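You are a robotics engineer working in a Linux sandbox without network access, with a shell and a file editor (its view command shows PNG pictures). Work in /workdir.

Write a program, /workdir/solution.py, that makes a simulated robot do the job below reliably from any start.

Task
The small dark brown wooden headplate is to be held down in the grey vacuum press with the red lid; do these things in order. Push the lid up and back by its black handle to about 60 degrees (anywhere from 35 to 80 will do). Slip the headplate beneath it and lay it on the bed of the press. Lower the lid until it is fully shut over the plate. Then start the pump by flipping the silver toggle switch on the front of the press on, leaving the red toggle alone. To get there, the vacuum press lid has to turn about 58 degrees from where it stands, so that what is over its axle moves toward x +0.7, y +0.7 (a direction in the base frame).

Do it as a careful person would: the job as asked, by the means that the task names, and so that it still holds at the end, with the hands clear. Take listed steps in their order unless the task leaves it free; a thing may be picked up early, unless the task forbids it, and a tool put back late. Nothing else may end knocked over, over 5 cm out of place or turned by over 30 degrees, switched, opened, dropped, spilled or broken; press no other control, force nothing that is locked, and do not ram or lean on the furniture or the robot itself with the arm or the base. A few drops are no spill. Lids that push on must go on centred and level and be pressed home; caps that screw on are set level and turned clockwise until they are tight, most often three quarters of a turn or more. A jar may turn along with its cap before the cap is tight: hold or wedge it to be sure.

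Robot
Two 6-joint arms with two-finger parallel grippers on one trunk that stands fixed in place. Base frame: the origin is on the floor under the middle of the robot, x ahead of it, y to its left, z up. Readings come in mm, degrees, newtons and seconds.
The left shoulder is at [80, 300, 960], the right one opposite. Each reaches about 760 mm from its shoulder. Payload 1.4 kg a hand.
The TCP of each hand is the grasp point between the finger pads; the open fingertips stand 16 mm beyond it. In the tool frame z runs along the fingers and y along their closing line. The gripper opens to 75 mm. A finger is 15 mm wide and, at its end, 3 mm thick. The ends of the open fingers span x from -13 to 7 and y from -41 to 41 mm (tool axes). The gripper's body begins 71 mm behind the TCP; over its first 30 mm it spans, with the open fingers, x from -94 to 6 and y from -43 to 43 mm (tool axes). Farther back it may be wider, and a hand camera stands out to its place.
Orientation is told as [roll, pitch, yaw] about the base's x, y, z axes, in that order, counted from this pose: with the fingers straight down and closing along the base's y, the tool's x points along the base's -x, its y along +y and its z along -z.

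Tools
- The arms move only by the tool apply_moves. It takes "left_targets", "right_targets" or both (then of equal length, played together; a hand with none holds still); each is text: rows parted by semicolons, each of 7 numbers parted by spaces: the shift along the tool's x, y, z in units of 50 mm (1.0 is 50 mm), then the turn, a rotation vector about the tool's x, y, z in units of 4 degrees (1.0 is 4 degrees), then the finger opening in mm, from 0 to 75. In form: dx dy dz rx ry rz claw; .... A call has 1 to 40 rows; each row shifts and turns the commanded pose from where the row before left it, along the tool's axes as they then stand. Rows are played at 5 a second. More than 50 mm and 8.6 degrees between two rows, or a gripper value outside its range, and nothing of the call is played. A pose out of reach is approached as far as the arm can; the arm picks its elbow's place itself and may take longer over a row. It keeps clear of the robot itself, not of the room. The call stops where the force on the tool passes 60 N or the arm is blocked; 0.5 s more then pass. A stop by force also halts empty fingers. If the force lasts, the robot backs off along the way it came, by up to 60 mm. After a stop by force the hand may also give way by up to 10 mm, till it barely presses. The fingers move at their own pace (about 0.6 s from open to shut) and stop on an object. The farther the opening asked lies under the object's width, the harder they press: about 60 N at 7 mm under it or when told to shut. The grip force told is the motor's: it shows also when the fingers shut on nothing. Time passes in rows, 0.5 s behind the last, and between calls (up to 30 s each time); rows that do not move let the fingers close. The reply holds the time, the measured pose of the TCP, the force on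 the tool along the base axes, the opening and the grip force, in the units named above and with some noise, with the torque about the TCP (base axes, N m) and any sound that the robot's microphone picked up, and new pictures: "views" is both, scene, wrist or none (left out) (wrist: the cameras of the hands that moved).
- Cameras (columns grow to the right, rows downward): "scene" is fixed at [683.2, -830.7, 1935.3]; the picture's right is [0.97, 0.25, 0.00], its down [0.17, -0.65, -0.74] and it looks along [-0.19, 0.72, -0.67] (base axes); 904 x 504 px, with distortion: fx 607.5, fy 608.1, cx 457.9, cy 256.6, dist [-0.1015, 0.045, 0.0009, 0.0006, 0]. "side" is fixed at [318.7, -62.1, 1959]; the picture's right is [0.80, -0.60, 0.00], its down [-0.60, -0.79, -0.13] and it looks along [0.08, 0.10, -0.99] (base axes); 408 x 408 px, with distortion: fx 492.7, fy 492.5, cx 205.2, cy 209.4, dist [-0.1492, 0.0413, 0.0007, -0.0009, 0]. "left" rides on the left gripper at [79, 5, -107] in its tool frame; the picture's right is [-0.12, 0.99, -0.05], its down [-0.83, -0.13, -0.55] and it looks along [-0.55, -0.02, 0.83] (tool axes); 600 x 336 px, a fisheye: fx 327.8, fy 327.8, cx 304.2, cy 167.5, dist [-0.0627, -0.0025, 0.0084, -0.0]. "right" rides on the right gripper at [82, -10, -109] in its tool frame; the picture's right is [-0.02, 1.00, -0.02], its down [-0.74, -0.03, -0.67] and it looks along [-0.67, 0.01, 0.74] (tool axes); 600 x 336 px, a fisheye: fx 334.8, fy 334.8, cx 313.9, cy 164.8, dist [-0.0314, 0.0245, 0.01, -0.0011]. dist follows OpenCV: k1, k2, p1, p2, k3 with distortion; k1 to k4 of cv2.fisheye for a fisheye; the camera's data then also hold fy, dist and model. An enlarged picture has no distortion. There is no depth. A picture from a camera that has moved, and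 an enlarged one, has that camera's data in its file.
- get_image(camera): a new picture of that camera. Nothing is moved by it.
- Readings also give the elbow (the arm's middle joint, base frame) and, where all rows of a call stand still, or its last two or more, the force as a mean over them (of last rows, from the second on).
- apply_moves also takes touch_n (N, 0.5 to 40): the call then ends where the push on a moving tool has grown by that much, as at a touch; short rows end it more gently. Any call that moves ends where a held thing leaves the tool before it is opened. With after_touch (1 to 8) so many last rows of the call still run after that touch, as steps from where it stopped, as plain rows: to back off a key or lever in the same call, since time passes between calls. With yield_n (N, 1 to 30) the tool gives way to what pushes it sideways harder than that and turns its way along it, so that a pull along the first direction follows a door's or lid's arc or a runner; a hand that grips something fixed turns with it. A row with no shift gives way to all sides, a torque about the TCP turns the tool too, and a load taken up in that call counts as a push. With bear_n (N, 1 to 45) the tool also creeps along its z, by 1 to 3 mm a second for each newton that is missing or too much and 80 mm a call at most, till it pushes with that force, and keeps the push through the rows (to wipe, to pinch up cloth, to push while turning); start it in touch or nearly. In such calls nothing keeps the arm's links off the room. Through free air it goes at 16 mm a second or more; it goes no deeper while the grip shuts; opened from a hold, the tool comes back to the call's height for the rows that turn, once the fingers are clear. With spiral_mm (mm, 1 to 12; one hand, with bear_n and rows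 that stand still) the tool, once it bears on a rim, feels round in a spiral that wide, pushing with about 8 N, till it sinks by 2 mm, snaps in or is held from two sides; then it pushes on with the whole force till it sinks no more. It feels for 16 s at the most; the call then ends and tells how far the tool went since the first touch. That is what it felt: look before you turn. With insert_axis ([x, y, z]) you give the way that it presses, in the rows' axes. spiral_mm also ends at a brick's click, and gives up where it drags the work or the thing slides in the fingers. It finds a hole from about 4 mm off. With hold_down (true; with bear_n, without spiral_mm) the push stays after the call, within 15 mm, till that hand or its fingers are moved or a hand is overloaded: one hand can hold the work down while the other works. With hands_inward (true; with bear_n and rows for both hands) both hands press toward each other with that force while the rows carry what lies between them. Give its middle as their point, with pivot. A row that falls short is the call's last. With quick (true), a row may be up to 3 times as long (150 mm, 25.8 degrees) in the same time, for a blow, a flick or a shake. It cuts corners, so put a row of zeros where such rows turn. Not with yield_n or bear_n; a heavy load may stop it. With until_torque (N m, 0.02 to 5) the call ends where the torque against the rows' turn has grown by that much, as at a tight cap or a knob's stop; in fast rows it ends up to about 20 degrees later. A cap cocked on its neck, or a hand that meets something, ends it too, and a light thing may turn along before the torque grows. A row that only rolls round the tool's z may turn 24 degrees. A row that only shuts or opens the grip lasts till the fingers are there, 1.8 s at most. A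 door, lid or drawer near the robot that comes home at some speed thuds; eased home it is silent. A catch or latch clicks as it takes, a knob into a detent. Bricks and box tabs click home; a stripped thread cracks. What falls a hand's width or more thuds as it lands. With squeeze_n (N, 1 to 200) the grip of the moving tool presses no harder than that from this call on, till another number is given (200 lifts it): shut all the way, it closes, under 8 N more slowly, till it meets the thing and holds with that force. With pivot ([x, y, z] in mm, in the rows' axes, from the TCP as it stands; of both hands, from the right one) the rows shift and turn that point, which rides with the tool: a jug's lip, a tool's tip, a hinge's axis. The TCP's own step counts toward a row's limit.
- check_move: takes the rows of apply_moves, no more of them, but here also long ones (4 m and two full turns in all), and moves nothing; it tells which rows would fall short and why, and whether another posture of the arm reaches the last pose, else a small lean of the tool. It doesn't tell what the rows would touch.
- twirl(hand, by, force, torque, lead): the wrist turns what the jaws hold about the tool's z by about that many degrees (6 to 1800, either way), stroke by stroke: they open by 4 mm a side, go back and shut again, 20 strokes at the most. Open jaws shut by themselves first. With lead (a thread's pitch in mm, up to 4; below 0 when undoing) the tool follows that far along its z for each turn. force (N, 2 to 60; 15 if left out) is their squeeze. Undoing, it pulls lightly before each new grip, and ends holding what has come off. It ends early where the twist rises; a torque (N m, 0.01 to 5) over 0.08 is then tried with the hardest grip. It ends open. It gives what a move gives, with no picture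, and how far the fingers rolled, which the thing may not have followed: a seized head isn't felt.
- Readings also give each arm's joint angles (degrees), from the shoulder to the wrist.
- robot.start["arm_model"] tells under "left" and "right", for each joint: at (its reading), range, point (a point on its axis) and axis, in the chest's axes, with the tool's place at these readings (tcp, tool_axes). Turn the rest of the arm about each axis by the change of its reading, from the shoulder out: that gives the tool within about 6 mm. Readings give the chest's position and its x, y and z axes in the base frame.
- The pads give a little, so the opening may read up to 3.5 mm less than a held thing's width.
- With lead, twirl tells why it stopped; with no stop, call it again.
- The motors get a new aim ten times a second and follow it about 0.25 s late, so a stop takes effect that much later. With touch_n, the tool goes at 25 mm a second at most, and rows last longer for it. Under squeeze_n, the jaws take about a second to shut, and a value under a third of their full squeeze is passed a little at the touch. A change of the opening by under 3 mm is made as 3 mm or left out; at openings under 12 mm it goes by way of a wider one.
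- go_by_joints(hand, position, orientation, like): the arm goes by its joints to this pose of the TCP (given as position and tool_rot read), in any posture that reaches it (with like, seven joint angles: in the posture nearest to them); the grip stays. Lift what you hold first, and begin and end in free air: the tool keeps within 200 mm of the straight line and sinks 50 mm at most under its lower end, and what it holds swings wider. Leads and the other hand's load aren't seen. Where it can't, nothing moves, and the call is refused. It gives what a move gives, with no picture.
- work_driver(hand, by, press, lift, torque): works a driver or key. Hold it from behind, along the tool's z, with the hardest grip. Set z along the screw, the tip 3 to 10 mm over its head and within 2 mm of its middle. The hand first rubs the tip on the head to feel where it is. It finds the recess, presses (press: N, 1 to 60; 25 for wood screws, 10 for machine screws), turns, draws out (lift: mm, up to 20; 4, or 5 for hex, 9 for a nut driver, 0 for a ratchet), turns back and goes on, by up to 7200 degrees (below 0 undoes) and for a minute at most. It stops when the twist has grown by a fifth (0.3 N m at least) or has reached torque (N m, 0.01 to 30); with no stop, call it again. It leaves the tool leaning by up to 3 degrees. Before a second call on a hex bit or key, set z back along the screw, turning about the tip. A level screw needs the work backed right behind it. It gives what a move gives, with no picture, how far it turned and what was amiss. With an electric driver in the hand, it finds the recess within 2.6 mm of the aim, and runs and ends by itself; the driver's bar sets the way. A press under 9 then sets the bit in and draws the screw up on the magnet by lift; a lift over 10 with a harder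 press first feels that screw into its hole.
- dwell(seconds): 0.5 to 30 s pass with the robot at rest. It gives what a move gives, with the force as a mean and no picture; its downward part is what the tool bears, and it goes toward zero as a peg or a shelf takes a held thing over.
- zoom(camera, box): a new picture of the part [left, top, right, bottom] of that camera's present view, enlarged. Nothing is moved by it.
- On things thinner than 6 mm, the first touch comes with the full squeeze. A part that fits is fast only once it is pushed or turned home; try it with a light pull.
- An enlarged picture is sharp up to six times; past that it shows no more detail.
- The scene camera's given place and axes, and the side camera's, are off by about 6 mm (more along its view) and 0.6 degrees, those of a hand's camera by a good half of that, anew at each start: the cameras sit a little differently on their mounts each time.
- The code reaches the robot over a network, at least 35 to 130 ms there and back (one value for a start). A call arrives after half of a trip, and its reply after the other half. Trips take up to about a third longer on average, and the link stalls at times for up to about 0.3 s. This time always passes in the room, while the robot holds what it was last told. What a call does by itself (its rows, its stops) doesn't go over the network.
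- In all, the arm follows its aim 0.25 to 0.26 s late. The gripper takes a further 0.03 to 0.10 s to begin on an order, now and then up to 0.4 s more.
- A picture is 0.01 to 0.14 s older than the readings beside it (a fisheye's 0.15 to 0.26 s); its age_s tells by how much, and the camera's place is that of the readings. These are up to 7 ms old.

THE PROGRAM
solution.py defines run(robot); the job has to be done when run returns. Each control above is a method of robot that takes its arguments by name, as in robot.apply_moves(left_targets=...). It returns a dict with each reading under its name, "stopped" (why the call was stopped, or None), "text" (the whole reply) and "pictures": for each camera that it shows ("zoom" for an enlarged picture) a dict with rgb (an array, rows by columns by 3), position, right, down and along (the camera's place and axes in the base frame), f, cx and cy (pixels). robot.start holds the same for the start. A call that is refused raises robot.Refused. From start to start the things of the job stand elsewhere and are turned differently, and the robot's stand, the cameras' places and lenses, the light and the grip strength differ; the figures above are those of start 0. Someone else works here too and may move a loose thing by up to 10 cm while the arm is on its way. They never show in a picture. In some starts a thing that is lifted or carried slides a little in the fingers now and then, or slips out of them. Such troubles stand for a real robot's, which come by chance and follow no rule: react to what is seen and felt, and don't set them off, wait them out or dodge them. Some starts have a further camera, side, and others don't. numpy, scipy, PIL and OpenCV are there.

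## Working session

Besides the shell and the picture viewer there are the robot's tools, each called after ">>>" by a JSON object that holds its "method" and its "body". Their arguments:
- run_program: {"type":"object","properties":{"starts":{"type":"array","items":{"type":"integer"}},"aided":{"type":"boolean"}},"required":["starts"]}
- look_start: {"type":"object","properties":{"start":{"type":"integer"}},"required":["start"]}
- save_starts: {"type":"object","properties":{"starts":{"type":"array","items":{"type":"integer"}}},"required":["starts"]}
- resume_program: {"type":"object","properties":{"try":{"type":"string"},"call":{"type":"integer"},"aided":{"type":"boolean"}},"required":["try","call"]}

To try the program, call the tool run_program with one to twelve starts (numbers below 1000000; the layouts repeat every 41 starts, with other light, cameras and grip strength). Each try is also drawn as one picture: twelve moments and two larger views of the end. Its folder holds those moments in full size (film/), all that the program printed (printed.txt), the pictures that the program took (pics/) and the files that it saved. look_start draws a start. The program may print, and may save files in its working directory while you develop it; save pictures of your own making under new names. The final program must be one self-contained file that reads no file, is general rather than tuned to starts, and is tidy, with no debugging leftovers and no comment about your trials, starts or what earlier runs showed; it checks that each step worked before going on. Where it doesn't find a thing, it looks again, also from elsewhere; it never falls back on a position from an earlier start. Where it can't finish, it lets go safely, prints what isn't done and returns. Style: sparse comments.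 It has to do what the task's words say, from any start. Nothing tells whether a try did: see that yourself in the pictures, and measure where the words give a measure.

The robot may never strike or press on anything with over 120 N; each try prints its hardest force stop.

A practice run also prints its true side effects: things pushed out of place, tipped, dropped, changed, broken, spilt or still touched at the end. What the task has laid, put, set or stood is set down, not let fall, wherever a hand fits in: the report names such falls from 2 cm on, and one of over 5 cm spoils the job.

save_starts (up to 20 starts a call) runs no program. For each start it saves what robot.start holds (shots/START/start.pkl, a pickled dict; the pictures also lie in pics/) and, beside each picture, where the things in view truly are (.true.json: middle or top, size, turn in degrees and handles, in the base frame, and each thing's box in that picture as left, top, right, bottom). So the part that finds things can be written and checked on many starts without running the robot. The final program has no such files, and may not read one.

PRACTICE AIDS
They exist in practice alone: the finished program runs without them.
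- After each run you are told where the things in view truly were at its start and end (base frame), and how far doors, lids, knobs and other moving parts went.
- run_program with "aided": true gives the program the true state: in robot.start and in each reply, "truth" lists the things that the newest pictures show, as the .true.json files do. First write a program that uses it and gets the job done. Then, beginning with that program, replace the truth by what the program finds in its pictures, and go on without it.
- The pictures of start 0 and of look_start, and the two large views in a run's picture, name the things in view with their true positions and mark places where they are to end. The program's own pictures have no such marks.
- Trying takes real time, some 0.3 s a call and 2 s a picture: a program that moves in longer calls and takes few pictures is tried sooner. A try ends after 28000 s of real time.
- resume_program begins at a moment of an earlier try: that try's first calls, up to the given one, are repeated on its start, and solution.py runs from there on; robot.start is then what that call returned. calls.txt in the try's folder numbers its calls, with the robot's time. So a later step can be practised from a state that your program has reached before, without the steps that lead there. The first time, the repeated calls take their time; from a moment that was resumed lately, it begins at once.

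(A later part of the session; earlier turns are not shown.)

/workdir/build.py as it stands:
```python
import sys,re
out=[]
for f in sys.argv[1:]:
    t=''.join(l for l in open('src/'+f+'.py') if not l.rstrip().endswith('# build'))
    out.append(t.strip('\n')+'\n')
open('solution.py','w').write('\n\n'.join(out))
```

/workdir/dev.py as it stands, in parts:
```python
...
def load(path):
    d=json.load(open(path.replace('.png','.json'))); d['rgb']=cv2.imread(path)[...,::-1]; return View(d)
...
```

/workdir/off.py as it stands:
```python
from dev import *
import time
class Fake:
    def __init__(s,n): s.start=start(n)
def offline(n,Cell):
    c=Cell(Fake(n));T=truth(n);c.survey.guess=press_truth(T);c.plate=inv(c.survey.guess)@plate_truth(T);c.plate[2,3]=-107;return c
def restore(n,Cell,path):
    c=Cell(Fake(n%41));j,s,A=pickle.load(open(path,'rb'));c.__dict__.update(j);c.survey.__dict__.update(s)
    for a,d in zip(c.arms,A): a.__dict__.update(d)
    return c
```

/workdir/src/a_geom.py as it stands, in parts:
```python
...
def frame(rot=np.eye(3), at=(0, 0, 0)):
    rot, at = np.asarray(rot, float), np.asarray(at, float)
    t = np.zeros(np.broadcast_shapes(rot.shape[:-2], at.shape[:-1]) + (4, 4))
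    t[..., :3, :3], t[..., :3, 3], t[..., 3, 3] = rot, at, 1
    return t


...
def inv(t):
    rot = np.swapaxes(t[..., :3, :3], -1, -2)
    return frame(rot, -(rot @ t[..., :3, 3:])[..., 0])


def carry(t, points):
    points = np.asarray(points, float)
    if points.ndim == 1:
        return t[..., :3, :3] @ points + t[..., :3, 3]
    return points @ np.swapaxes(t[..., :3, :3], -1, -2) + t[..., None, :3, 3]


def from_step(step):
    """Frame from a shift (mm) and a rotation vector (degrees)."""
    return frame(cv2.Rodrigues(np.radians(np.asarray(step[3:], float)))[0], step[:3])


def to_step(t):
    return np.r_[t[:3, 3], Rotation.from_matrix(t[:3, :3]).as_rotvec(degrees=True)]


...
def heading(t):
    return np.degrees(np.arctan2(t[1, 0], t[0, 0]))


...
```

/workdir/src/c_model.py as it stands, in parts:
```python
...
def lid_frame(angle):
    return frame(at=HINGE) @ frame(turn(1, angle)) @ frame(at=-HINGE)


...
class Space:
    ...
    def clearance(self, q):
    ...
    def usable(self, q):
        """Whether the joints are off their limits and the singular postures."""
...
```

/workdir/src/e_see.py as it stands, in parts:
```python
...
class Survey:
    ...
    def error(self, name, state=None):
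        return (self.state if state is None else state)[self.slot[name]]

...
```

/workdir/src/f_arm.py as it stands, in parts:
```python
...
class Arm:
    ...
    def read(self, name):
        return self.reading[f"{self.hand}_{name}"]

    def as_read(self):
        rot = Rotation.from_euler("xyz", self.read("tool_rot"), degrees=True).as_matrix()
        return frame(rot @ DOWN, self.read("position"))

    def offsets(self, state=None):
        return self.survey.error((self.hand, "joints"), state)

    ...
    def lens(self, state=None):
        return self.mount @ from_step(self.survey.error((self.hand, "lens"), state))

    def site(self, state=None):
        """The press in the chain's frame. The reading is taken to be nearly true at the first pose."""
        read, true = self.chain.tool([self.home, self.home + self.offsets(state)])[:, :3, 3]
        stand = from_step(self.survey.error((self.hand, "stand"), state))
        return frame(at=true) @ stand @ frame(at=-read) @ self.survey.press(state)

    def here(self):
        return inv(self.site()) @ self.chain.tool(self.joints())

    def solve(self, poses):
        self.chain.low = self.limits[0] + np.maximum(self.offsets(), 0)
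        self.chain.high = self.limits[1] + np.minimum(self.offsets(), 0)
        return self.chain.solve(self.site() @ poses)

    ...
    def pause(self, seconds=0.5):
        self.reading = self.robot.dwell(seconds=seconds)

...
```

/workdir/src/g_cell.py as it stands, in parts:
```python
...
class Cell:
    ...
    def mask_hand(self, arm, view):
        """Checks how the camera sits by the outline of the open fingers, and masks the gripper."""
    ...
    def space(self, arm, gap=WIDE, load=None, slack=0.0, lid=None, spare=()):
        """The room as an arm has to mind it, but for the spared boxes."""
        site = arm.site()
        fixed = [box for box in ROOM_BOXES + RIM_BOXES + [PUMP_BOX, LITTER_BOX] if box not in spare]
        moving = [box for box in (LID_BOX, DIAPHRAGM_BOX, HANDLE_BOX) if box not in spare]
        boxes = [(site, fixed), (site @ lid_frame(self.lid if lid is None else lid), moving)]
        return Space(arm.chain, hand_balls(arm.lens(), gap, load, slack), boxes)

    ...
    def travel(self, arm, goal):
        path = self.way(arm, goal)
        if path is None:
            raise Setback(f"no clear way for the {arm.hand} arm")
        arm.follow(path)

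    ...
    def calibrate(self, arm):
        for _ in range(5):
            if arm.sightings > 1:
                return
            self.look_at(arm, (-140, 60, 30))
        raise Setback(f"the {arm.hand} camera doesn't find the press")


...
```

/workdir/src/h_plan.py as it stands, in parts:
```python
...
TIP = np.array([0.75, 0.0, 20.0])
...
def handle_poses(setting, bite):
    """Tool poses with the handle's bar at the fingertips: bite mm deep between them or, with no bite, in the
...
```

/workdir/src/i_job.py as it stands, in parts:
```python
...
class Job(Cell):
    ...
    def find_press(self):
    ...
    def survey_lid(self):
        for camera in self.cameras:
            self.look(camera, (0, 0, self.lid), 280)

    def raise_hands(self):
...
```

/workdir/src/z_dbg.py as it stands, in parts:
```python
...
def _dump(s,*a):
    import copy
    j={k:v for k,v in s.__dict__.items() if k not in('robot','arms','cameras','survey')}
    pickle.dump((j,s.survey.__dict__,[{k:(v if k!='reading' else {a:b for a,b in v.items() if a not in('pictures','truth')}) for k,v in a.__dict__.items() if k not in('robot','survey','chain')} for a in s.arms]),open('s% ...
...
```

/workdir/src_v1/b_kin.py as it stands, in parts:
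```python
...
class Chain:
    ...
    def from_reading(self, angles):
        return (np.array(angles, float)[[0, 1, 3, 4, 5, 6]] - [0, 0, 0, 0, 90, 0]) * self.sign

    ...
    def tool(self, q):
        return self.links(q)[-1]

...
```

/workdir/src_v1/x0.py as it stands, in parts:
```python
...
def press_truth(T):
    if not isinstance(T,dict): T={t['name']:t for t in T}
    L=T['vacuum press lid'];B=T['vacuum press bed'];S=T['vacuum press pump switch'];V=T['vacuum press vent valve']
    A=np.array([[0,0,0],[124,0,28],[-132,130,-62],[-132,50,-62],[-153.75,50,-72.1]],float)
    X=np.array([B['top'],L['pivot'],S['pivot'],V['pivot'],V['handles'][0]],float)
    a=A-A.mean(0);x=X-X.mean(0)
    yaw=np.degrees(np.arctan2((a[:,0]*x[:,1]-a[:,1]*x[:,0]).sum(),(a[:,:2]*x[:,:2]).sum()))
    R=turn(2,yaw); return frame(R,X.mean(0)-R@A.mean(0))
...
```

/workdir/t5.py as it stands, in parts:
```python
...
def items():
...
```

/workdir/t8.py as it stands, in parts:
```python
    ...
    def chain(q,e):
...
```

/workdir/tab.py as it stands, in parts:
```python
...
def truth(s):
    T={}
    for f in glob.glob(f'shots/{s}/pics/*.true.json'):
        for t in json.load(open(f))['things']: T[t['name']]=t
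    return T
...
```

>>> {"method": "resume_program", "body": {"try": "013_start8", "call": 139, "aided": true}}

```text
start 8: the program ran to its end; ended at 202 s after 7 calls; force stops 0; side effects: vacuum press lid is still touched; picture: runs/016_start8/film.png
truly, at the start (base frame, mm): vacuum press lid middle [808.0, 291.0, 1004.0], turned to -0.0 degrees (shut 0.0, open 95.0); walnut headplate middle [690.0, 562.0, 866.0], turned 115.0 degrees; vacuum press bed top [809.0, 293.0, 973.0], turned -44.0 degrees; vacuum press pump switch middle [613.0, 277.0, 904.0], turned to -0.0 degrees (shut 0.0, open 50.0); vacuum press vent valve middle [670.0, 221.0, 904.0], turned to -0.0 degrees (shut 0.0, open 50.0); vacuum press diaphragm middle [809.0, 293.0, 998.0], slid to -0.0 (shut 0.0, open 20.0)
truly, at the end (base frame, mm): vacuum press lid middle [832.0, 316.0, 1088.0], turned to 42.3 degrees (shut 0.0, open 95.0); walnut headplate middle [690.0, 562.0, 866.0], turned 115.0 degrees; vacuum press bed top [809.0, 293.0, 973.0], turned -44.0 degrees; vacuum press pump switch middle [613.0, 277.0, 904.0], turned to -0.0 degrees (shut 0.0, open 50.0); vacuum press diaphragm middle [830.0, 314.0, 1082.0], slid to -0.0 (shut 0.0, open 20.0); vacuum press vent valve middle [670.0, 221.0, 904.0], turned to -0.0 degrees (shut 0.0, open 50.0)
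truly, parts that move: vacuum press lid turns from 0 (shut) to 95 (open) degrees: -0 at the start, -0 to 42.3 on the way, 42.3 at the end; vacuum press pump switch turns from 0 (shut) to 50 (open) degrees: -0 at the start, -0 to -0 on the way, -0 at the end; vacuum press vent valve turns from 0 (shut) to 50 (open) degrees: -0 at the start, -0 to -0 on the way, -0 at the end; vacuum press diaphragm slides from 0 (shut) to 20 (open) mm: -0 at the start, -0 to -0 on the way, -0 at the end
clock: 201.3
left_position: [764.7, 287.0, 1183.4]
left_tool_rot: [81.3, -3.1, -97.5]
left_ft_force: [-9.0, -2.5, 5.1]
left_mean force: [-9.35, -2.44, 5.86]
left_moment: [0.06, 0.15, 0.12]
left_finger_gap: 4.8
left_grasp_force: 0.1
left_joint angles: [3.6, 56.4, 0.0, 19.9, 22.3, 85.6, -87.5]
left_elbow: [300.0, 285.2, 1105.9]
right_position: [252.6, -299.9, 1085.5]
right_tool_rot: [0.3, -31.4, 0.0]
right_ft_force: [0.6, 0.7, 1.0]
right_mean force: [0.7, -0.08, 1.61]
right_moment: [0.02, -0.04, -0.01]
right_finger_gap: 75.2
right_grasp_force: 0.0
right_joint angles: [-0.4, -30.4, 0.0, 104.3, 74.8, 89.5, -0.3]
right_elbow: [-54.0, -299.1, 1187.9]
chest position: [-0.2, 0.0, 959.8]
chest axes: [[1.0, 0.0, 0.0005], [0.0, 1.0, 0.0001], [-0.0005, -0.0001, 1.0]]
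```

```bash
cd /workdir && ./mk z_dbg; ls runs/016_start8/pics; python - <<'E'
import cv2,numpy as np,glob
f=sorted(glob.glob('runs/016_start8/pics/*.png'))
ims=[cv2.imread(n) for n in f[:3]]
ims=[cv2.resize((255*(i/255.)**.7).astype(np.uint8),(int(i.shape[1]*520/i.shape[0]),520)) for i in ims]
top=np.hstack(ims[:2]);b=ims[2];w=max(top.shape[1],b.shape[1])
pad=lambda i:np.pad(i,((0,0),(0,w-i.shape[1]),(0,0)))
cv2.imwrite('v/a.png',np.vstack([pad(top),pad(b)]))
E
```

```text
168_zoom.json
168_zoom.png
169_zoom.json
169_zoom.png
170_left.json
170_left.png
172_scene.json
172_scene.png
173_side.json
173_side.png
174_right.json
174_right.png
```

View /workdir/v/a.png

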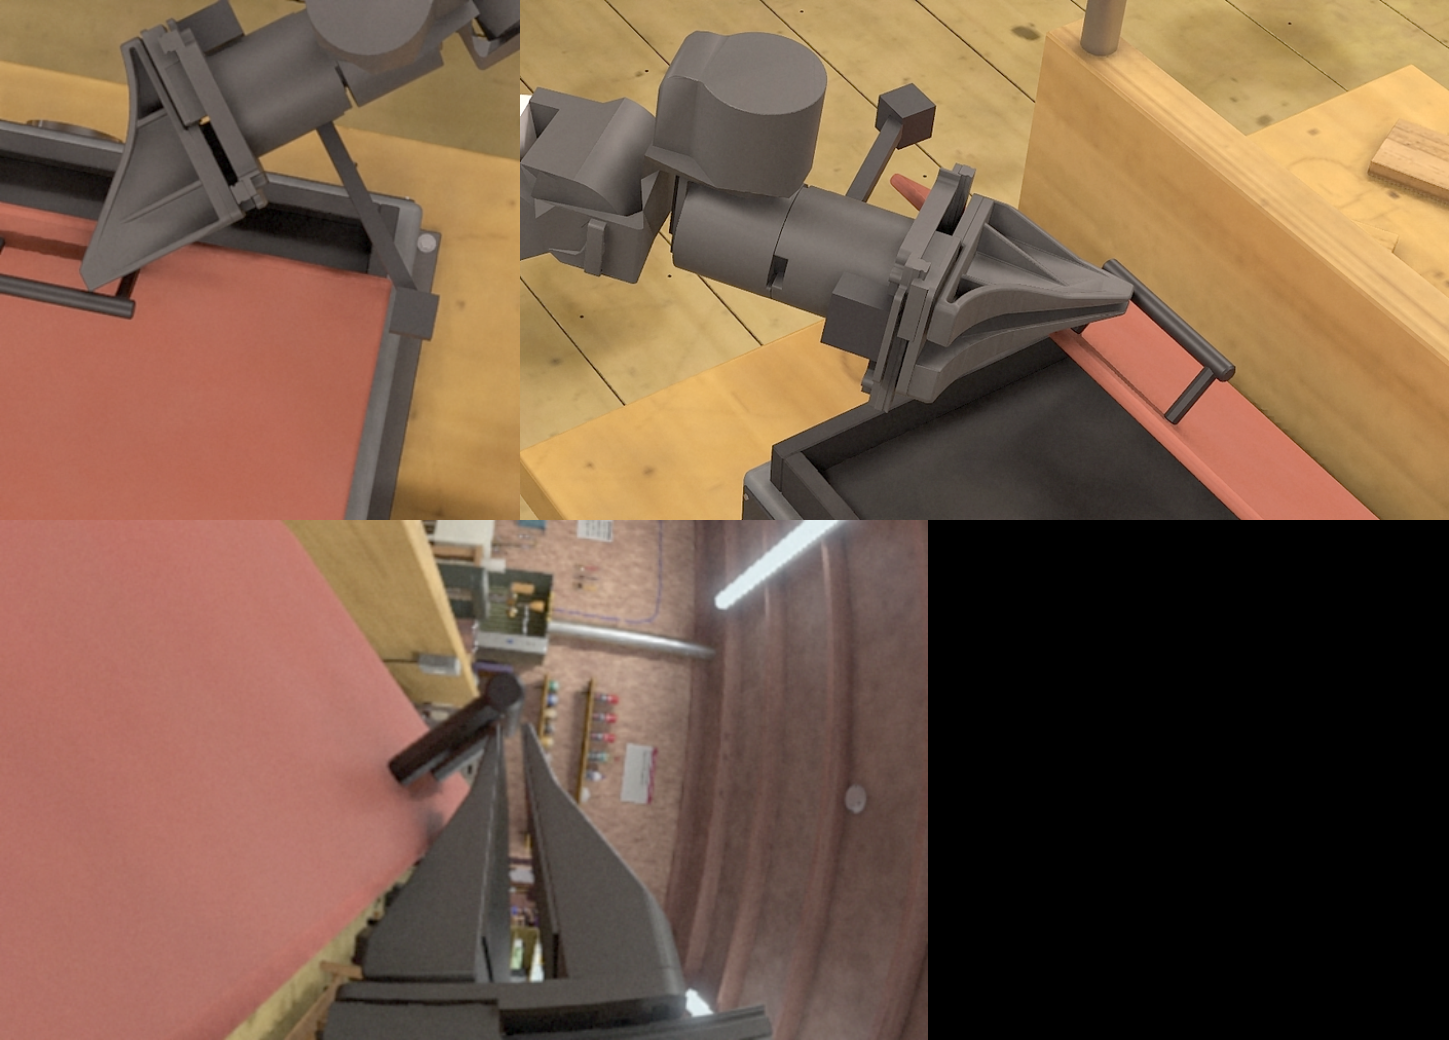

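```bash
cd /workdir && cat > t30.py <<'E'
from off import *
from i_job import *
np.set_printoptions(precision=1,suppress=True,linewidth=200)
for n in ('041','074','106','139','173'):
    c=restore(8,Job,f'runs/013_start8/s{n}.pkl');a=c.arms[0]
    q=a.chain.from_reading(a.read('joint angles'))
    print(n,'read q',q,'solved',a.chain.solve(a.as_read())[0],'fk-read',to_step(inv(a.as_read())@a.chain.tool(q)),'fk(solve)-read',to_step(inv(a.as_read())@a.chain.tool(a.chain.solve(a.as_read())[0])))
    H=a.here();tip=carry(H,TIP);print('  here',H[:3,3],'z',H[:3,2]*100,'tip',tip,'radius',np.hypot(*(tip-HINGE)[[0,2]]),'aim q',a.chain.solve(a.aim)[0],'offs',a.offsets())
print(np.hypot(*(BAR-HINGE)[[0,2]]))
S=np.linspace([0,16,-8,-35,90],[36,16,12,-55,90],7);P=handle_poses(S,0);print(a.solve(P)[0]);print(carry(P,TIP),np.linalg.norm((carry(P,TIP)-HINGE)[:,[0,2]],axis=1))
E
cat dev.py | head -30; python t30.py
```

```text
import sys,json,pickle,glob
sys.path.insert(0,'src')
from a_geom import *
from tab import truth
from mont import mont
np.set_printoptions(precision=1,suppress=True,linewidth=170)
def load(path):
    d=json.load(open(path.replace('.png','.json'))); d['rgb']=cv2.imread(path)[...,::-1]; return View(d)
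def press_truth(T):
    if not isinstance(T,dict): T={t['name']:t for t in T}
    L=T['vacuum press lid'];B=T['vacuum press bed'];S=T['vacuum press pump switch'];V=T['vacuum press vent valve']
    A=np.array([[0,0,0],[-100,0,68],[124,0,28],[-132,130,-62],[-132,50,-62],[-153.75,130,-72.1],[-153.75,50,-72.1]],float)
    X=np.array([B['top'],L['handles'][0],L['pivot'],S['pivot'],V['pivot'],S['handles'][0],V['handles'][0]],float)
    a=A-A.mean(0);x=X-X.mean(0)
    yaw=np.degrees(np.arctan2((a[:,0]*x[:,1]-a[:,1]*x[:,0]).sum(),(a[:,:2]*x[:,:2]).sum()))
    R=turn(2,yaw); return frame(R,X.mean(0)-R@A.mean(0))
def plate_truth(T):
    if not isinstance(T,dict): T={t['name']:t for t in T}
    P=T['walnut headplate']; return frame(turn(2,P['yaw']),P['centre'])
def ortho(view,T,origin,e1,e2,r1,r2,s,grid=50):
    a=np.arange(r1[0],r1[1],1/s);b=np.arange(r2[0],r2[1],1/s)
    P=np.array(origin,float)+a[None,:,None]*np.array(e1)+b[:,None,None]*np.array(e2)
    px=view.pixels(carry(inv(view.pose)@T,P.reshape(-1,3))).reshape(len(b),len(a),2).astype(np.float32)
    im=cv2.remap(view.rgb[...,::-1].copy(),px[...,0],px[...,1],cv2.INTER_LINEAR)
    if grid:
      o=im.copy()
      for g in range(int(np.ceil(r1[0]/grid))*grid,int(r1[1]),grid):
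        x=int(round((g-r1[0])*s));cv2.line(o,(x,0),(x,len(b)),(255,255,0),1);cv2.putText(o,str(g),(x+2,10),0,0.35,(255,255,255),1);cv2.putText(im,str(g),(x+2,10),0,0.35,(255,255,255),1)
      for g in range(int(np.ceil(r2[0]/grid))*grid,int(r2[1]),grid):
        y=int(round((g-r2[0])*s));cv2.line(o,(0,y),(len(a),y),(255,255,0),1);cv2.putText(o,str(g),(2,y-2),0,0.35,(255,255,255),1);cv2.putText(im,str(g),(2,y-2),0,0.35,(255,255,255),1)
041 read q [-6.1 47.  45.4  5.8 -0.9 89.8] solved [-6.2 47.  45.5  5.8 -0.9 89.9] fk-read [ 0.5  0.   0.1 -0.   0.  -0.1] fk(solve)-read [ 0.  0.  0.  0.  0. -0.]
  here [-62.7  38.5 199.1] z [ 64.  -76.6  -6. ] tip [-49.3  23.7 197.8] radius 242.6287887360529 aim q [-4.4 48.1 47.7  6.9 -1.7 89.1] offs [ 0.   0.1  0.1 -5.  -1.3 -6.3]
074 read q [-5.3 48.1 41.3  9.1  0.8 89.4] solved [-5.3 48.  41.4  9.1  0.7 89.3] fk-read [-0.4 -0.   0.3  0.  -0.1  0.1] fk(solve)-read [-0.  0. -0. -0. -0.  0.]
  here [-57.4  41.1 206.1] z [ 62.9 -77.4  -6.7] tip [-44.2  26.1 204.7] radius 243.94941290866385 aim q [-4.1 49.7 44.4 11.1  0.3 88.3] offs [ 0.   0.1  0.1 -5.  -1.4 -6.3]
106 read q [-6.  47.1 44.9  6.6 -0.1 89.5] solved [-6.  47.  45.1  6.5 -0.1 89.5] fk-read [-0.3 -0.1  0.4  0.  -0.   0. ] fk(solve)-read [ 0.  0.  0.  0. -0. -0.]
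  here [-60.9  39.5 198.7] z [ 63.5 -76.9  -6.9] tip [-47.6  24.6 197.2] radius 240.96778167983993 aim q [-4.2 48.2 46.8  7.2 -1.1 88.8] offs [ 0.1  0.2  0.1 -5.  -1.6 -6.2]
139 read q [-3.6 56.5 19.9 22.3  4.4 87.5] solved [-3.6 56.  20.8 21.9  4.5 87.4] fk-read [-0.  -0.2  0.5 -0.   0.   0.1] fk(solve)-read [ 0.  0. -0. -0. -0.  0.]
  here [-47.1  44.3 227.3] z [ 60.2 -79.5  -7. ] tip [-34.5  28.9 225.8] radius 253.46327353171276 aim q [-2.6 55.8 30.1 21.5  4.4 86.6] offs [-0.1  0.2  0.1 -5.1 -1.6 -6.2]
173 read q [-3.7 53.9 25.2 19.5  4.2 87.5] solved [-3.7 53.7 25.5 19.3  4.1 87.5] fk-read [-0.1 -0.6  0.4  0.1 -0.1  0. ] fk(solve)-read [ 0. -0.  0.  0.  0. -0.]
  here [-46.1  46.2 226. ] z [ 60.8 -79.1  -6.8] tip [-33.3  30.8 224.5] radius 251.69495421799328 aim q [-2.6 55.  30.7 20.3  4.  86.9] offs [ 0.1  0.3  0.2 -5.1 -1.6 -6.1]
227.54340245324627
[[-16.2  54.9  74.9 -47.3 -27.   98.4]
 [-14.9  49.8  75.  -38.9 -22.7  94.8]
 [-13.3  46.2  72.7 -30.1 -17.9  91.6]
 [-11.4  44.3  68.  -21.  -12.6  88.6]
 [ -9.1  44.2  60.7 -11.5  -7.   85.9]
 [ -6.7  46.6  49.8  -1.1  -1.   83.4]
 [ -4.1  53.9  30.1  12.9   5.1  81.1]]
[[-104.3   16.    67.4]
 [ -99.3   16.    90.8]
 [ -92.    16.   113.6]
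 [ -82.3   16.   135.5]
 [ -70.3   16.   156.2]
 [ -56.3   16.   175.6]
 [ -40.4   16.   193.4]] [231.6 232.  232.3 232.6 232.8 233.  233.2]
```

```bash
cd /workdir && cat > t31.py <<'E'
from off import *
from i_job import *
np.set_printoptions(precision=1,suppress=True,linewidth=200)
c=restore(8,Job,f'runs/013_start8/s139.pkl');a=c.arms[0];P=press_truth(truth(8))
print('press err',to_step(inv(P)@c.survey.press()),'stand',c.survey.error(('left','stand')),'lens',c.survey.error(('left','lens')))
S=np.linspace([0,16,-8,-35,90],[36,16,12,-55,90],7);T=handle_poses(S,0)
for t,q in zip(T,a.solve(T)[0]):
    raw=a.chain.tool(q-a.offsets());print(q,'model-raw (base)',(P@t)[:3,3]-raw[:3,3])
# picture fit
for f,lid,st in(('runs/016_start8/pics/170_left.png',42.3,'139'),('runs/014_start8/pics/094_left.png',36.6,'074')):
    c=restore(8,Job,f'runs/013_start8/s{st}.pkl');a=c.arms[0]
    v=load(f);H=a.here()
    for d in ((0,0,0),(6,-6,-8),(13,-13,-17)):
        def place(p):
            press=inv(frame(at=d)@H@from_step(p*[4,4,4,1.5,1.5,1.5])@a.lens());return {'press':press,'lid':press@lid_frame(lid)}
        c.mask_hand(a,v)
        fit=Fit(v,PRESS_SOLIDS+LID_SOLIDS,BACKDROP,place,6)
        G=frame(at=d)@H@from_step(fit.p*[4,4,4,1.5,1.5,1.5])
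        print(st,d,'%.2f %.1f'%(fit.share,fit.score),'seen-model (base)',P[:3,:3]@(G-H)[:3,3],'rot',P[:3,:3]@H[:3,:3]@to_step(inv(H)@G)[3:],'seen-raw',(P@G-a.as_read())[:3,3],'tip r',np.hypot(*(carry(G,TIP)-HINGE)[[0,2]]))
E
python t31.py; ls; ls runs
```

```text
press err [ 2.2 -0.8  1.4  0.   0.   0.2] stand [ 0.2  0.7 -0.8  0.1 -0.1 -0. ] lens [-0.9  0.2  2.7 -0.   0.1  0.1]
[-16.2  54.9  74.6 -47.  -27.   98.1] model-raw (base) [-27.1   4.4  13.9]
[-14.9  49.9  74.7 -38.6 -22.7  94.5] model-raw (base) [-25.7   3.9  14.8]
[-13.3  46.3  72.4 -29.8 -17.9  91.3] model-raw (base) [-24.4   3.5  15.6]
[-11.3  44.4  67.7 -20.7 -12.6  88.4] model-raw (base) [-23.    3.1  16.3]
[ -9.1  44.4  60.4 -11.2  -6.9  85.7] model-raw (base) [-21.8   2.8  16.8]
[-6.6 46.8 49.3 -0.8 -1.  83.2] model-raw (base) [-20.6   2.6  17.1]
[-4.  54.3 29.2 13.3  5.2 80.8] model-raw (base) [-19.4   2.5  17.3]
139 (0, 0, 0) 0.66 8.2 seen-model (base) [  8.3   8.8 -11. ] rot [-1.   0.4 -1.6] seen-raw [-12.   11.5   6.3] tip r 237.51395306631812
139 (6, -6, -8) 0.75 21.0 seen-model (base) [ 12.7   3.8 -13. ] rot [-0.8  0.6 -0.6] seen-raw [-7.5  6.4  4.3] tip r 236.06329661227988
139 (13, -13, -17) 0.85 27.5 seen-model (base) [ 18.2  -0.5 -13.8] rot [-0.4  1.  -0.2] seen-raw [-2.   2.2  3.6] tip r 234.84702878253793
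074 (0, 0, 0) 0.85 41.3 seen-model (base) [ 5.5  1.9 -6.6] rot [-0.2  0.5 -0.4] seen-raw [-14.9   4.5   9.8] tip r 235.62577941463698
074 (6, -6, -8) 0.93 53.0 seen-model (base) [ 8.6 -1.4 -7.4] rot [-0.2  0.5 -0.2] seen-raw [-11.7   1.2   9. ] tip r 235.06357715679852
074 (13, -13, -17) 0.87 43.1 seen-model (base) [11.4 -4.  -8.3] rot [-0.4  0.5  0.1] seen-raw [-8.9 -1.4  8.1] tip r 234.36673048711023
build.py
dbg.txt
dev.py
ed.py
lg
mk
mont.py
o1
o1.txt
o2
o2.txt
off.py
pics
runs
shots
solution.py
src
src_v1
start0
t1.py
t10.py
t11.py
t12.py
t13.py
t14.py
t15.py
t16.py
t17.py
t18.py
t19.py
t2.py
t20.py
t21.py
t22.py
t23.py
t24.py
t25.py
t26.py
t27.py
t28.py
t29.py
t3.py
t30.py
t31.py
t4.py
t5.py
t6.py
t7.py
t8.py
t9.py
tab.py
v
003_start6
003_start7
004_start7
005_start25
006_start1
006_start10
006_start25
006_start27
006_start3
006_start5
007_start10
007_start25
007_start5
008_start25
008_start5
009_start12
010_start10
010_start107
010_start2
010_start25
010_start27
010_start5
010_start53
010_start66
011_start0
011_start12
012_start1
012_start12
012_start2
012_start3
012_start5
012_start7
013_start17
013_start18
013_start22
013_start24
013_start28
013_start3
013_start4
013_start8
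014_start8
015_start25
015_start3
016_start8
```

```bash
cd /workdir && for r in runs/01[0-3]_*; do echo $r $(grep "look left" $r/dbg.txt | tail -1 | grep -o "array(\[[^]]*\]))" | sed 's/array//') $(grep "look right" $r/dbg.txt | tail -1 | grep -o "array(\[[^]]*\]))"| sed 's/array/R/'); done; grep -h "stroke" runs/01[0-3]_*/dbg.txt | awk '{$1="";$2="";print}' | sort -u | head -50
```

```text
runs/010_start10 R([-0.1, 0. , -0.1, -4.2, 0.7, -0.4]))
runs/010_start107 R([0. , 0.2, 0.2, 4.5, 1.3, 0.2]))
runs/010_start2 R([0.4, 0. , 0.5, 4. , 0.4, 1. ]))
runs/010_start25 R([0.2, 0.1, 0.1, 4.5, 1. , 0. ]))
runs/010_start27 R([-0.4, 0. , -0. , -3.5, -1.4, -5.1]))
runs/010_start5 ([-0.3, 0.3, 0.3, 1.6, -0.7, 0.9]))
runs/010_start53 R([-0.3, -0.1, 0.1, 3.7, -0.3, 5.2]))
runs/010_start66 R([0.1, 0.2, 0.3, 4.4, 1. , 0.6]))
runs/011_start0 ([0.1, 0.6, 0.1, 3.8, 1.9, 0.9]))
runs/011_start12 R([-0.2, 0.1, 0.1, 3.5, 0. , 4.7]))
runs/012_start1 ([ 0.1, -0. , -0.2, 1.6, 0.8, -2. ]))
runs/012_start12 R([ 0.2, 0.7, -0.2, 3.9, -0.5, 5.4]))
runs/012_start2 ([-0.1, 0.2, 0.1, 0.6, 0.2, 0.7])) R([ 0.5, -0.1, -0.1, 4.1, 0.6, 0.6]))
runs/012_start3 ([-0.1, 0.3, -0.4, -0.4, -1.5, -0.5]))
runs/012_start5 ([-0.2, -0. , 0.4, 2.2, -0.4, 1.1]))
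runs/012_start7 R([ 0.4, 1.3, -0.6, 0. , 1.6, 3.5]))
runs/013_start17 R([ 0. , 0.4, 0.2, 2. , -0.9, 0.9]))
runs/013_start18 ([ 0.1, 0.3, 0. , -1.7, 1.5, 3.6])) R([ 1. , 0.4, -0.2, 2.4, 3.7, 0.6]))
runs/013_start22 ([-0.4, -0.2, 0.1, 0.8, -1.1, -2.8])) R([0.5, 1.1, 0.6, 2.6, 0.7, 1.6]))
runs/013_start24 ([ 0. , 0.5, 0.4, 2.1, -0.8, -0.9]))
runs/013_start28 R([ 0.3, 0.1, 0.1, 0.8, 0.2, -0.4]))
runs/013_start3 ([ 0. , 0.3, -0.5, -0.2, -1.4, -0.7]))
runs/013_start4 ([-0.2, 0.1, 0. , 1.1, 0. , 2.2])) R([-0.1, 0.3, 0.7, 0.8, -0.6, -3.7]))
runs/013_start8 ([ 0.1, 0.8, 0.9, -5.7, -1. , -6.4]))
  stroke HandlePinch ('left', array([ 0, 52]), -6.0, array([ 22., 10., 336., 300.]), 4.6)
  stroke HandlePinch ('left', array([ 0, 52]), -6.0, array([ 34., 10., 312., 300.]), 4.3)
  stroke HandlePinch ('right', array([ 0, 40]), 6.0, array([379., 355., -6., 0.]), 4.0)
  stroke HandlePinch ('right', array([ 0, 44]), -12.0, array([199., 175., 174., 180.]), 5.0)
  stroke HandlePinch ('right', array([ 0, 44]), -12.0, array([199., 175., 174., 180.]), 5.1)
  stroke HandlePinch ('right', array([ 0, 44]), -12.0, array([199., 175., 174., 180.]), 5.9)
  stroke HandlePinch ('right', array([ 0, 44]), 12.0, array([379., 355., -6., 0.]), 4.0)
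  stroke HandlePinch ('right', array([ 0, 44]), 6.0, array([379., 355., -6., 0.]), 4.0)
  stroke HandlePinch ('right', array([ 0, 44]), 6.0, array([379., 355., -6., 0.]), 5.3)
  stroke HandlePinch ('right', array([ 0, 48]), -12.0, array([199., 175., 174., 174.]), 4.1)
  stroke HandlePinch ('right', array([ 0, 48]), -12.0, array([199., 175., 174., 174.]), 5.4)
  stroke HandlePinch ('right', array([ 0, 48]), -12.0, array([199., 175., 174., 180.]), 4.2)
  stroke HandlePinch ('right', array([ 0, 48]), 12.0, array([379., 355., 354., 354.]), 4.1)
  stroke HandlePinch ('right', array([ 0, 48]), 12.0, array([379., 355., 354., 354.]), 4.2)
  stroke HandlePinch ('right', array([ 0, 48]), 12.0, array([379., 355., 354., 354.]), 4.9)
  stroke None
  stroke left [ -0. 16. -4. -10. 90.] [ 58. 16. 36. -50. 90.] 15.3
  stroke left [ -0. 16. -6. -30. 90.] [ 58. 16. 39. -60. 90.] 14.6
  stroke left [ -0. 16. -8. -10. 90.] [ 40. 16. 12. -50. 90.] 14.4
  stroke left [ -0. 24. -1. -20. 90.] [ 58. 24. 54. -70. 90.] 17.6
  stroke left [ -0. 8. -4. -10. 90.] [ 58. 8. 36. -50. 90.] 12.2
  stroke left [ -0. 8. -5. -10. 90.] [ 58. 8. 30. -50. 90.] 10.5
  stroke left [ -0. 8. -5. -15. 90.] [ 58. 8. 30. -45. 90.] 9.8
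  stroke left [ -0.1 0. -4. -30. 90. ] [ 58. 0. 36. -30. 90.] 6.0
  stroke left [ -0.1 0. 1. -25. 90. ] [ 58. 0. 36. -25. 90.] 5.8
  stroke left [ -0.2 16. -10. -55. 90. ] [ 52. 16. 30. -55. 90.] 12.2
  stroke left [ -0.3 16. -10. -55. 90. ] [ 52. 16. 30. -55. 90.] 12.9
  stroke left [ -0.3 16. -4. -10. 90. ] [ 49. 16. 21. -50. 90.] 12.7
  stroke left [ 0. 16. -8. -35. 90.] [ 36. 16. 12. -55. 90.] 14.9
  stroke left [ 0. 16. -8. -35. 90.] [ 36. 16. 12. -55. 90.] 15.0
  stroke left [ 31.9 16. 12. -45. 90. ] [ 36. 16. 12. -55. 90.] 17.3
  stroke left [ 43.2 16. 48. -60. 90. ] [ 0. 16. 13. -20. 90.] 5.2
  stroke left [ 47. 8. 24. -50. 90.] [ 0. 8. 29. -20. 90.] 11.7
  stroke left [ 51. 16. 31. -60. 90.] [ 55. 16. 36. -60. 90.] 17.0
  stroke left [ 53.6 16. 30. -55. 90. ] [ 0. 16. 35. -15. 90.] 12.5
  stroke left [ 54.1 16. 30. -55. 90. ] [ 0. 16. 35. -15. 90.] 13.1
  stroke left [ 56. 16. 42. -65. 90.] [ 0. 16. 47. -35. 90.] 11.0
  stroke left [ 57.6 16. 39. -55. 90. ] [ 0. 16. 49. -15. 90.] 13.5
  stroke left [ 57.6 8. 45. -40. 90. ] [ 0. 8. 25. -20. 90.] 3.8
  stroke left [-0. 16. -3. -5. 90.] [ 49. 16. 27. -55. 90.] 13.6
  stroke left [-0.2 16. -3. -5. 90. ] [ 49. 16. 27. -55. 90.] 13.7
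  stroke right [ -0. 0. -1. -10. 90.] [ 58. 0. 24. -10. 90.] 7.1
  stroke right [ -0. 0. -1. -10. 90.] [ 58. 0. 24. -10. 90.] 7.4
  stroke right [ -0. 0. -1. 10. -90.] [ 58. 0. 24. 10. -90.] 7.4
  stroke right [ -0. 0. -3. 5. -90.] [ 56. 0. 27. 5. -90.] 7.5
  stroke right [ -0. 0. -3. 5. -90.] [ 56. 0. 27. 5. -90.] 8.0
  stroke right [ -0. 0. -5. 10. -90.] [ 58. 0. 30. 10. -90.] 9.3
  stroke right [ -0. 8. -12. 5. -90.] [ 38. 8. 3. 5. -90.] 8.6
  stroke right [ -0. 8. -12. 5. -90.] [ 38. 8. 3. 5. -90.] 8.8
  stroke right [ -0. 8. -3. 0. -90.] [ 56. 8. 27. 0. -90.] 9.1
```

```bash
cd /workdir && cat > src/y3.py <<'E'
def _run(robot):
    job=Job(robot);job.find_press();job.survey_lid();job.raise_hands()
    arm=min(job.arms,key=lambda a:np.linalg.norm(a.site()[:3,3]-a.chain.base));job.calibrate(arm)
    rng=np.random.default_rng(0);sp=job.space(arm);ch=arm.chain;out=[]
    bends=np.array([70,50,40,33,27,21,15,9.5])
    for lo,hi in ((75,110),(110,140),(140,200)):
        N=40000
        sw=rng.uniform(-70,70,N);el=rng.uniform(10,110,N);pit=rng.uniform(lo,hi,N);le=rng.uniform(-65,65,N);ro=rng.uniform(-110,110,N)
        ok=np.arange(N);Q=[];sc=np.zeros(N)
        for b in bends:
            q2=el-b/2;q3=b-ch.crook+0*el;Q.append(np.c_[sw,q2,q3,pit-q2-q3,le,ro])
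        for q in Q[::-1]:
            C=inv(arm.site())@ch.tool(q[ok])@arm.lens();p=carry(inv(C),(-60,0,20));d=np.linalg.norm(p,axis=1)
            g=(p[:,2]/d>.75)&(np.abs(p[:,1])/d<.42)&(d<520);sc[ok]+=d/300+3*(1-p[:,2]/d);ok=ok[g]
        for q in Q:
            if len(ok): ok=ok[sp.usable(q[ok])&(np.minimum(q[ok]-ch.low,ch.high-q[ok]).min(1)>6)]
            if len(ok): ok=ok[sp.clearance(q[ok])>45]
        print(lo,hi,len(ok))
        if not len(ok): continue
        k=ok[sc[ok].argmin()]
        try:
            for q in Q:
                job.travel(arm,q[k]);arm.pause()
                pic=robot.get_image(camera=arm.hand)['pictures'][arm.hand]
                out.append((pic,{a:b for a,b in arm.reading.items() if a not in('pictures','truth')}))
            job.travel(arm,Q[0][k])
        except Setback as e: print(e)
    pickle.dump((arm.hand,out),open('sweep.pkl','wb'));_S['calls']=999;_dump(job)
E
python build.py a_geom b_kin c_model d_fit e_see f_arm g_cell h_plan i_job z_dbg y3; python - <<'E'
from off import *
from i_job import *
for s in (8,10,25,12,2,0,27):
    c=offline(s,Job);print(s,[round(np.linalg.norm((a.site()[:3,3]-a.chain.base))) for a in c.arms],round(heading(c.survey.guess)))
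E
```

```text
8 [749, 955] 46
10 [867, 543] -7
25 [727, 488] 7
12 [875, 556] -5
2 [693, 560] 6
0 [631, 668] 42
27 [707, 553] 6
```

>>> {"method": "run_program", "body": {"starts": [8,25], "aided": true}}

```text
start 8: the program ran to its end; ended at 120 s after 86 calls; force stops 0; side effects: none; picture: runs/017_start8/film.png
truly, at the start (base frame, mm): vacuum press lid middle [808.0, 291.0, 1004.0], turned to -0.0 degrees (shut 0.0, open 95.0); walnut headplate middle [690.0, 562.0, 866.0], turned 115.0 degrees; vacuum press bed top [809.0, 293.0, 973.0], turned -44.0 degrees; vacuum press pump switch middle [613.0, 277.0, 904.0], turned to -0.0 degrees (shut 0.0, open 50.0); vacuum press vent valve middle [670.0, 221.0, 904.0], turned to -0.0 degrees (shut 0.0, open 50.0); vacuum press diaphragm middle [809.0, 293.0, 998.0], slid to -0.0 (shut 0.0, open 20.0)
truly, at the end (base frame, mm): vacuum press lid middle [808.0, 291.0, 1004.0], turned to -0.0 degrees (shut 0.0, open 95.0); walnut headplate middle [690.0, 562.0, 866.0], turned 115.0 degrees; vacuum press bed top [809.0, 293.0, 973.0], turned -44.0 degrees; vacuum press pump switch middle [613.0, 277.0, 904.0], turned to -0.0 degrees (shut 0.0, open 50.0); vacuum press vent valve middle [670.0, 221.0, 904.0], turned to -0.0 degrees (shut 0.0, open 50.0); vacuum press diaphragm middle [809.0, 293.0, 998.0], slid to -0.0 (shut 0.0, open 20.0)
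truly, parts that move: vacuum press lid turns from 0 (shut) to 95 (open) degrees: -0 at the start, -0 to -0 on the way, -0 at the end; vacuum press pump switch turns from 0 (shut) to 50 (open) degrees: -0 at the start, -0 to -0 on the way, -0 at the end; vacuum press vent valve turns from 0 (shut) to 50 (open) degrees: -0 at the start, -0 to -0 on the way, -0 at the end; vacuum press diaphragm slides from 0 (shut) to 20 (open) mm: -0 at the start, -0 to -0 on the way, -0 at the end
75 110 480
110 140 1519
140 200 285

start 25: the program ran to its end; ended at 112 s after 86 calls; force stops 0; side effects: none; picture: runs/017_start25/film.png
truly, at the start (base frame, mm): vacuum press lid middle [542.0, -242.0, 1007.0], turned to -0.0 degrees (shut 0.0, open 95.0); walnut headplate middle [461.0, 31.0, 869.0], turned 140.0 degrees; vacuum press bed top [544.0, -242.0, 976.0], turned -83.0 degrees; vacuum press pump switch middle [381.0, -131.0, 906.0], turned to -0.0 degrees (shut 0.0, open 50.0); vacuum press vent valve middle [391.0, -210.0, 906.0], turned to -0.0 degrees (shut 0.0, open 50.0); vacuum press diaphragm middle [544.0, -242.0, 1000.0], slid to -0.0 (shut 0.0, open 20.0)
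truly, at the end (base frame, mm): vacuum press lid middle [542.0, -242.0, 1007.0], turned to -0.0 degrees (shut 0.0, open 95.0); walnut headplate middle [461.0, 31.0, 869.0], turned 140.0 degrees; vacuum press bed top [544.0, -242.0, 976.0], turned -83.0 degrees; vacuum press pump switch middle [381.0, -131.0, 906.0], turned to -0.0 degrees (shut 0.0, open 50.0); vacuum press vent valve middle [391.0, -210.0, 906.0], turned to -0.0 degrees (shut 0.0, open 50.0)
truly, parts that move: vacuum press lid turns from 0 (shut) to 95 (open) degrees: -0 at the start, -0 to -0 on the way, -0 at the end; vacuum press pump switch turns from 0 (shut) to 50 (open) degrees: -0 at the start, -0 to -0 on the way, -0 at the end; vacuum press vent valve turns from 0 (shut) to 50 (open) degrees: -0 at the start, -0 to -0 on the way, -0 at the end; vacuum press diaphragm slides from 0 (shut) to 20 (open) mm: -0 at the start, -0 to -0 on the way, -0 at the end
75 110 7
110 140 151
140 200 7
```

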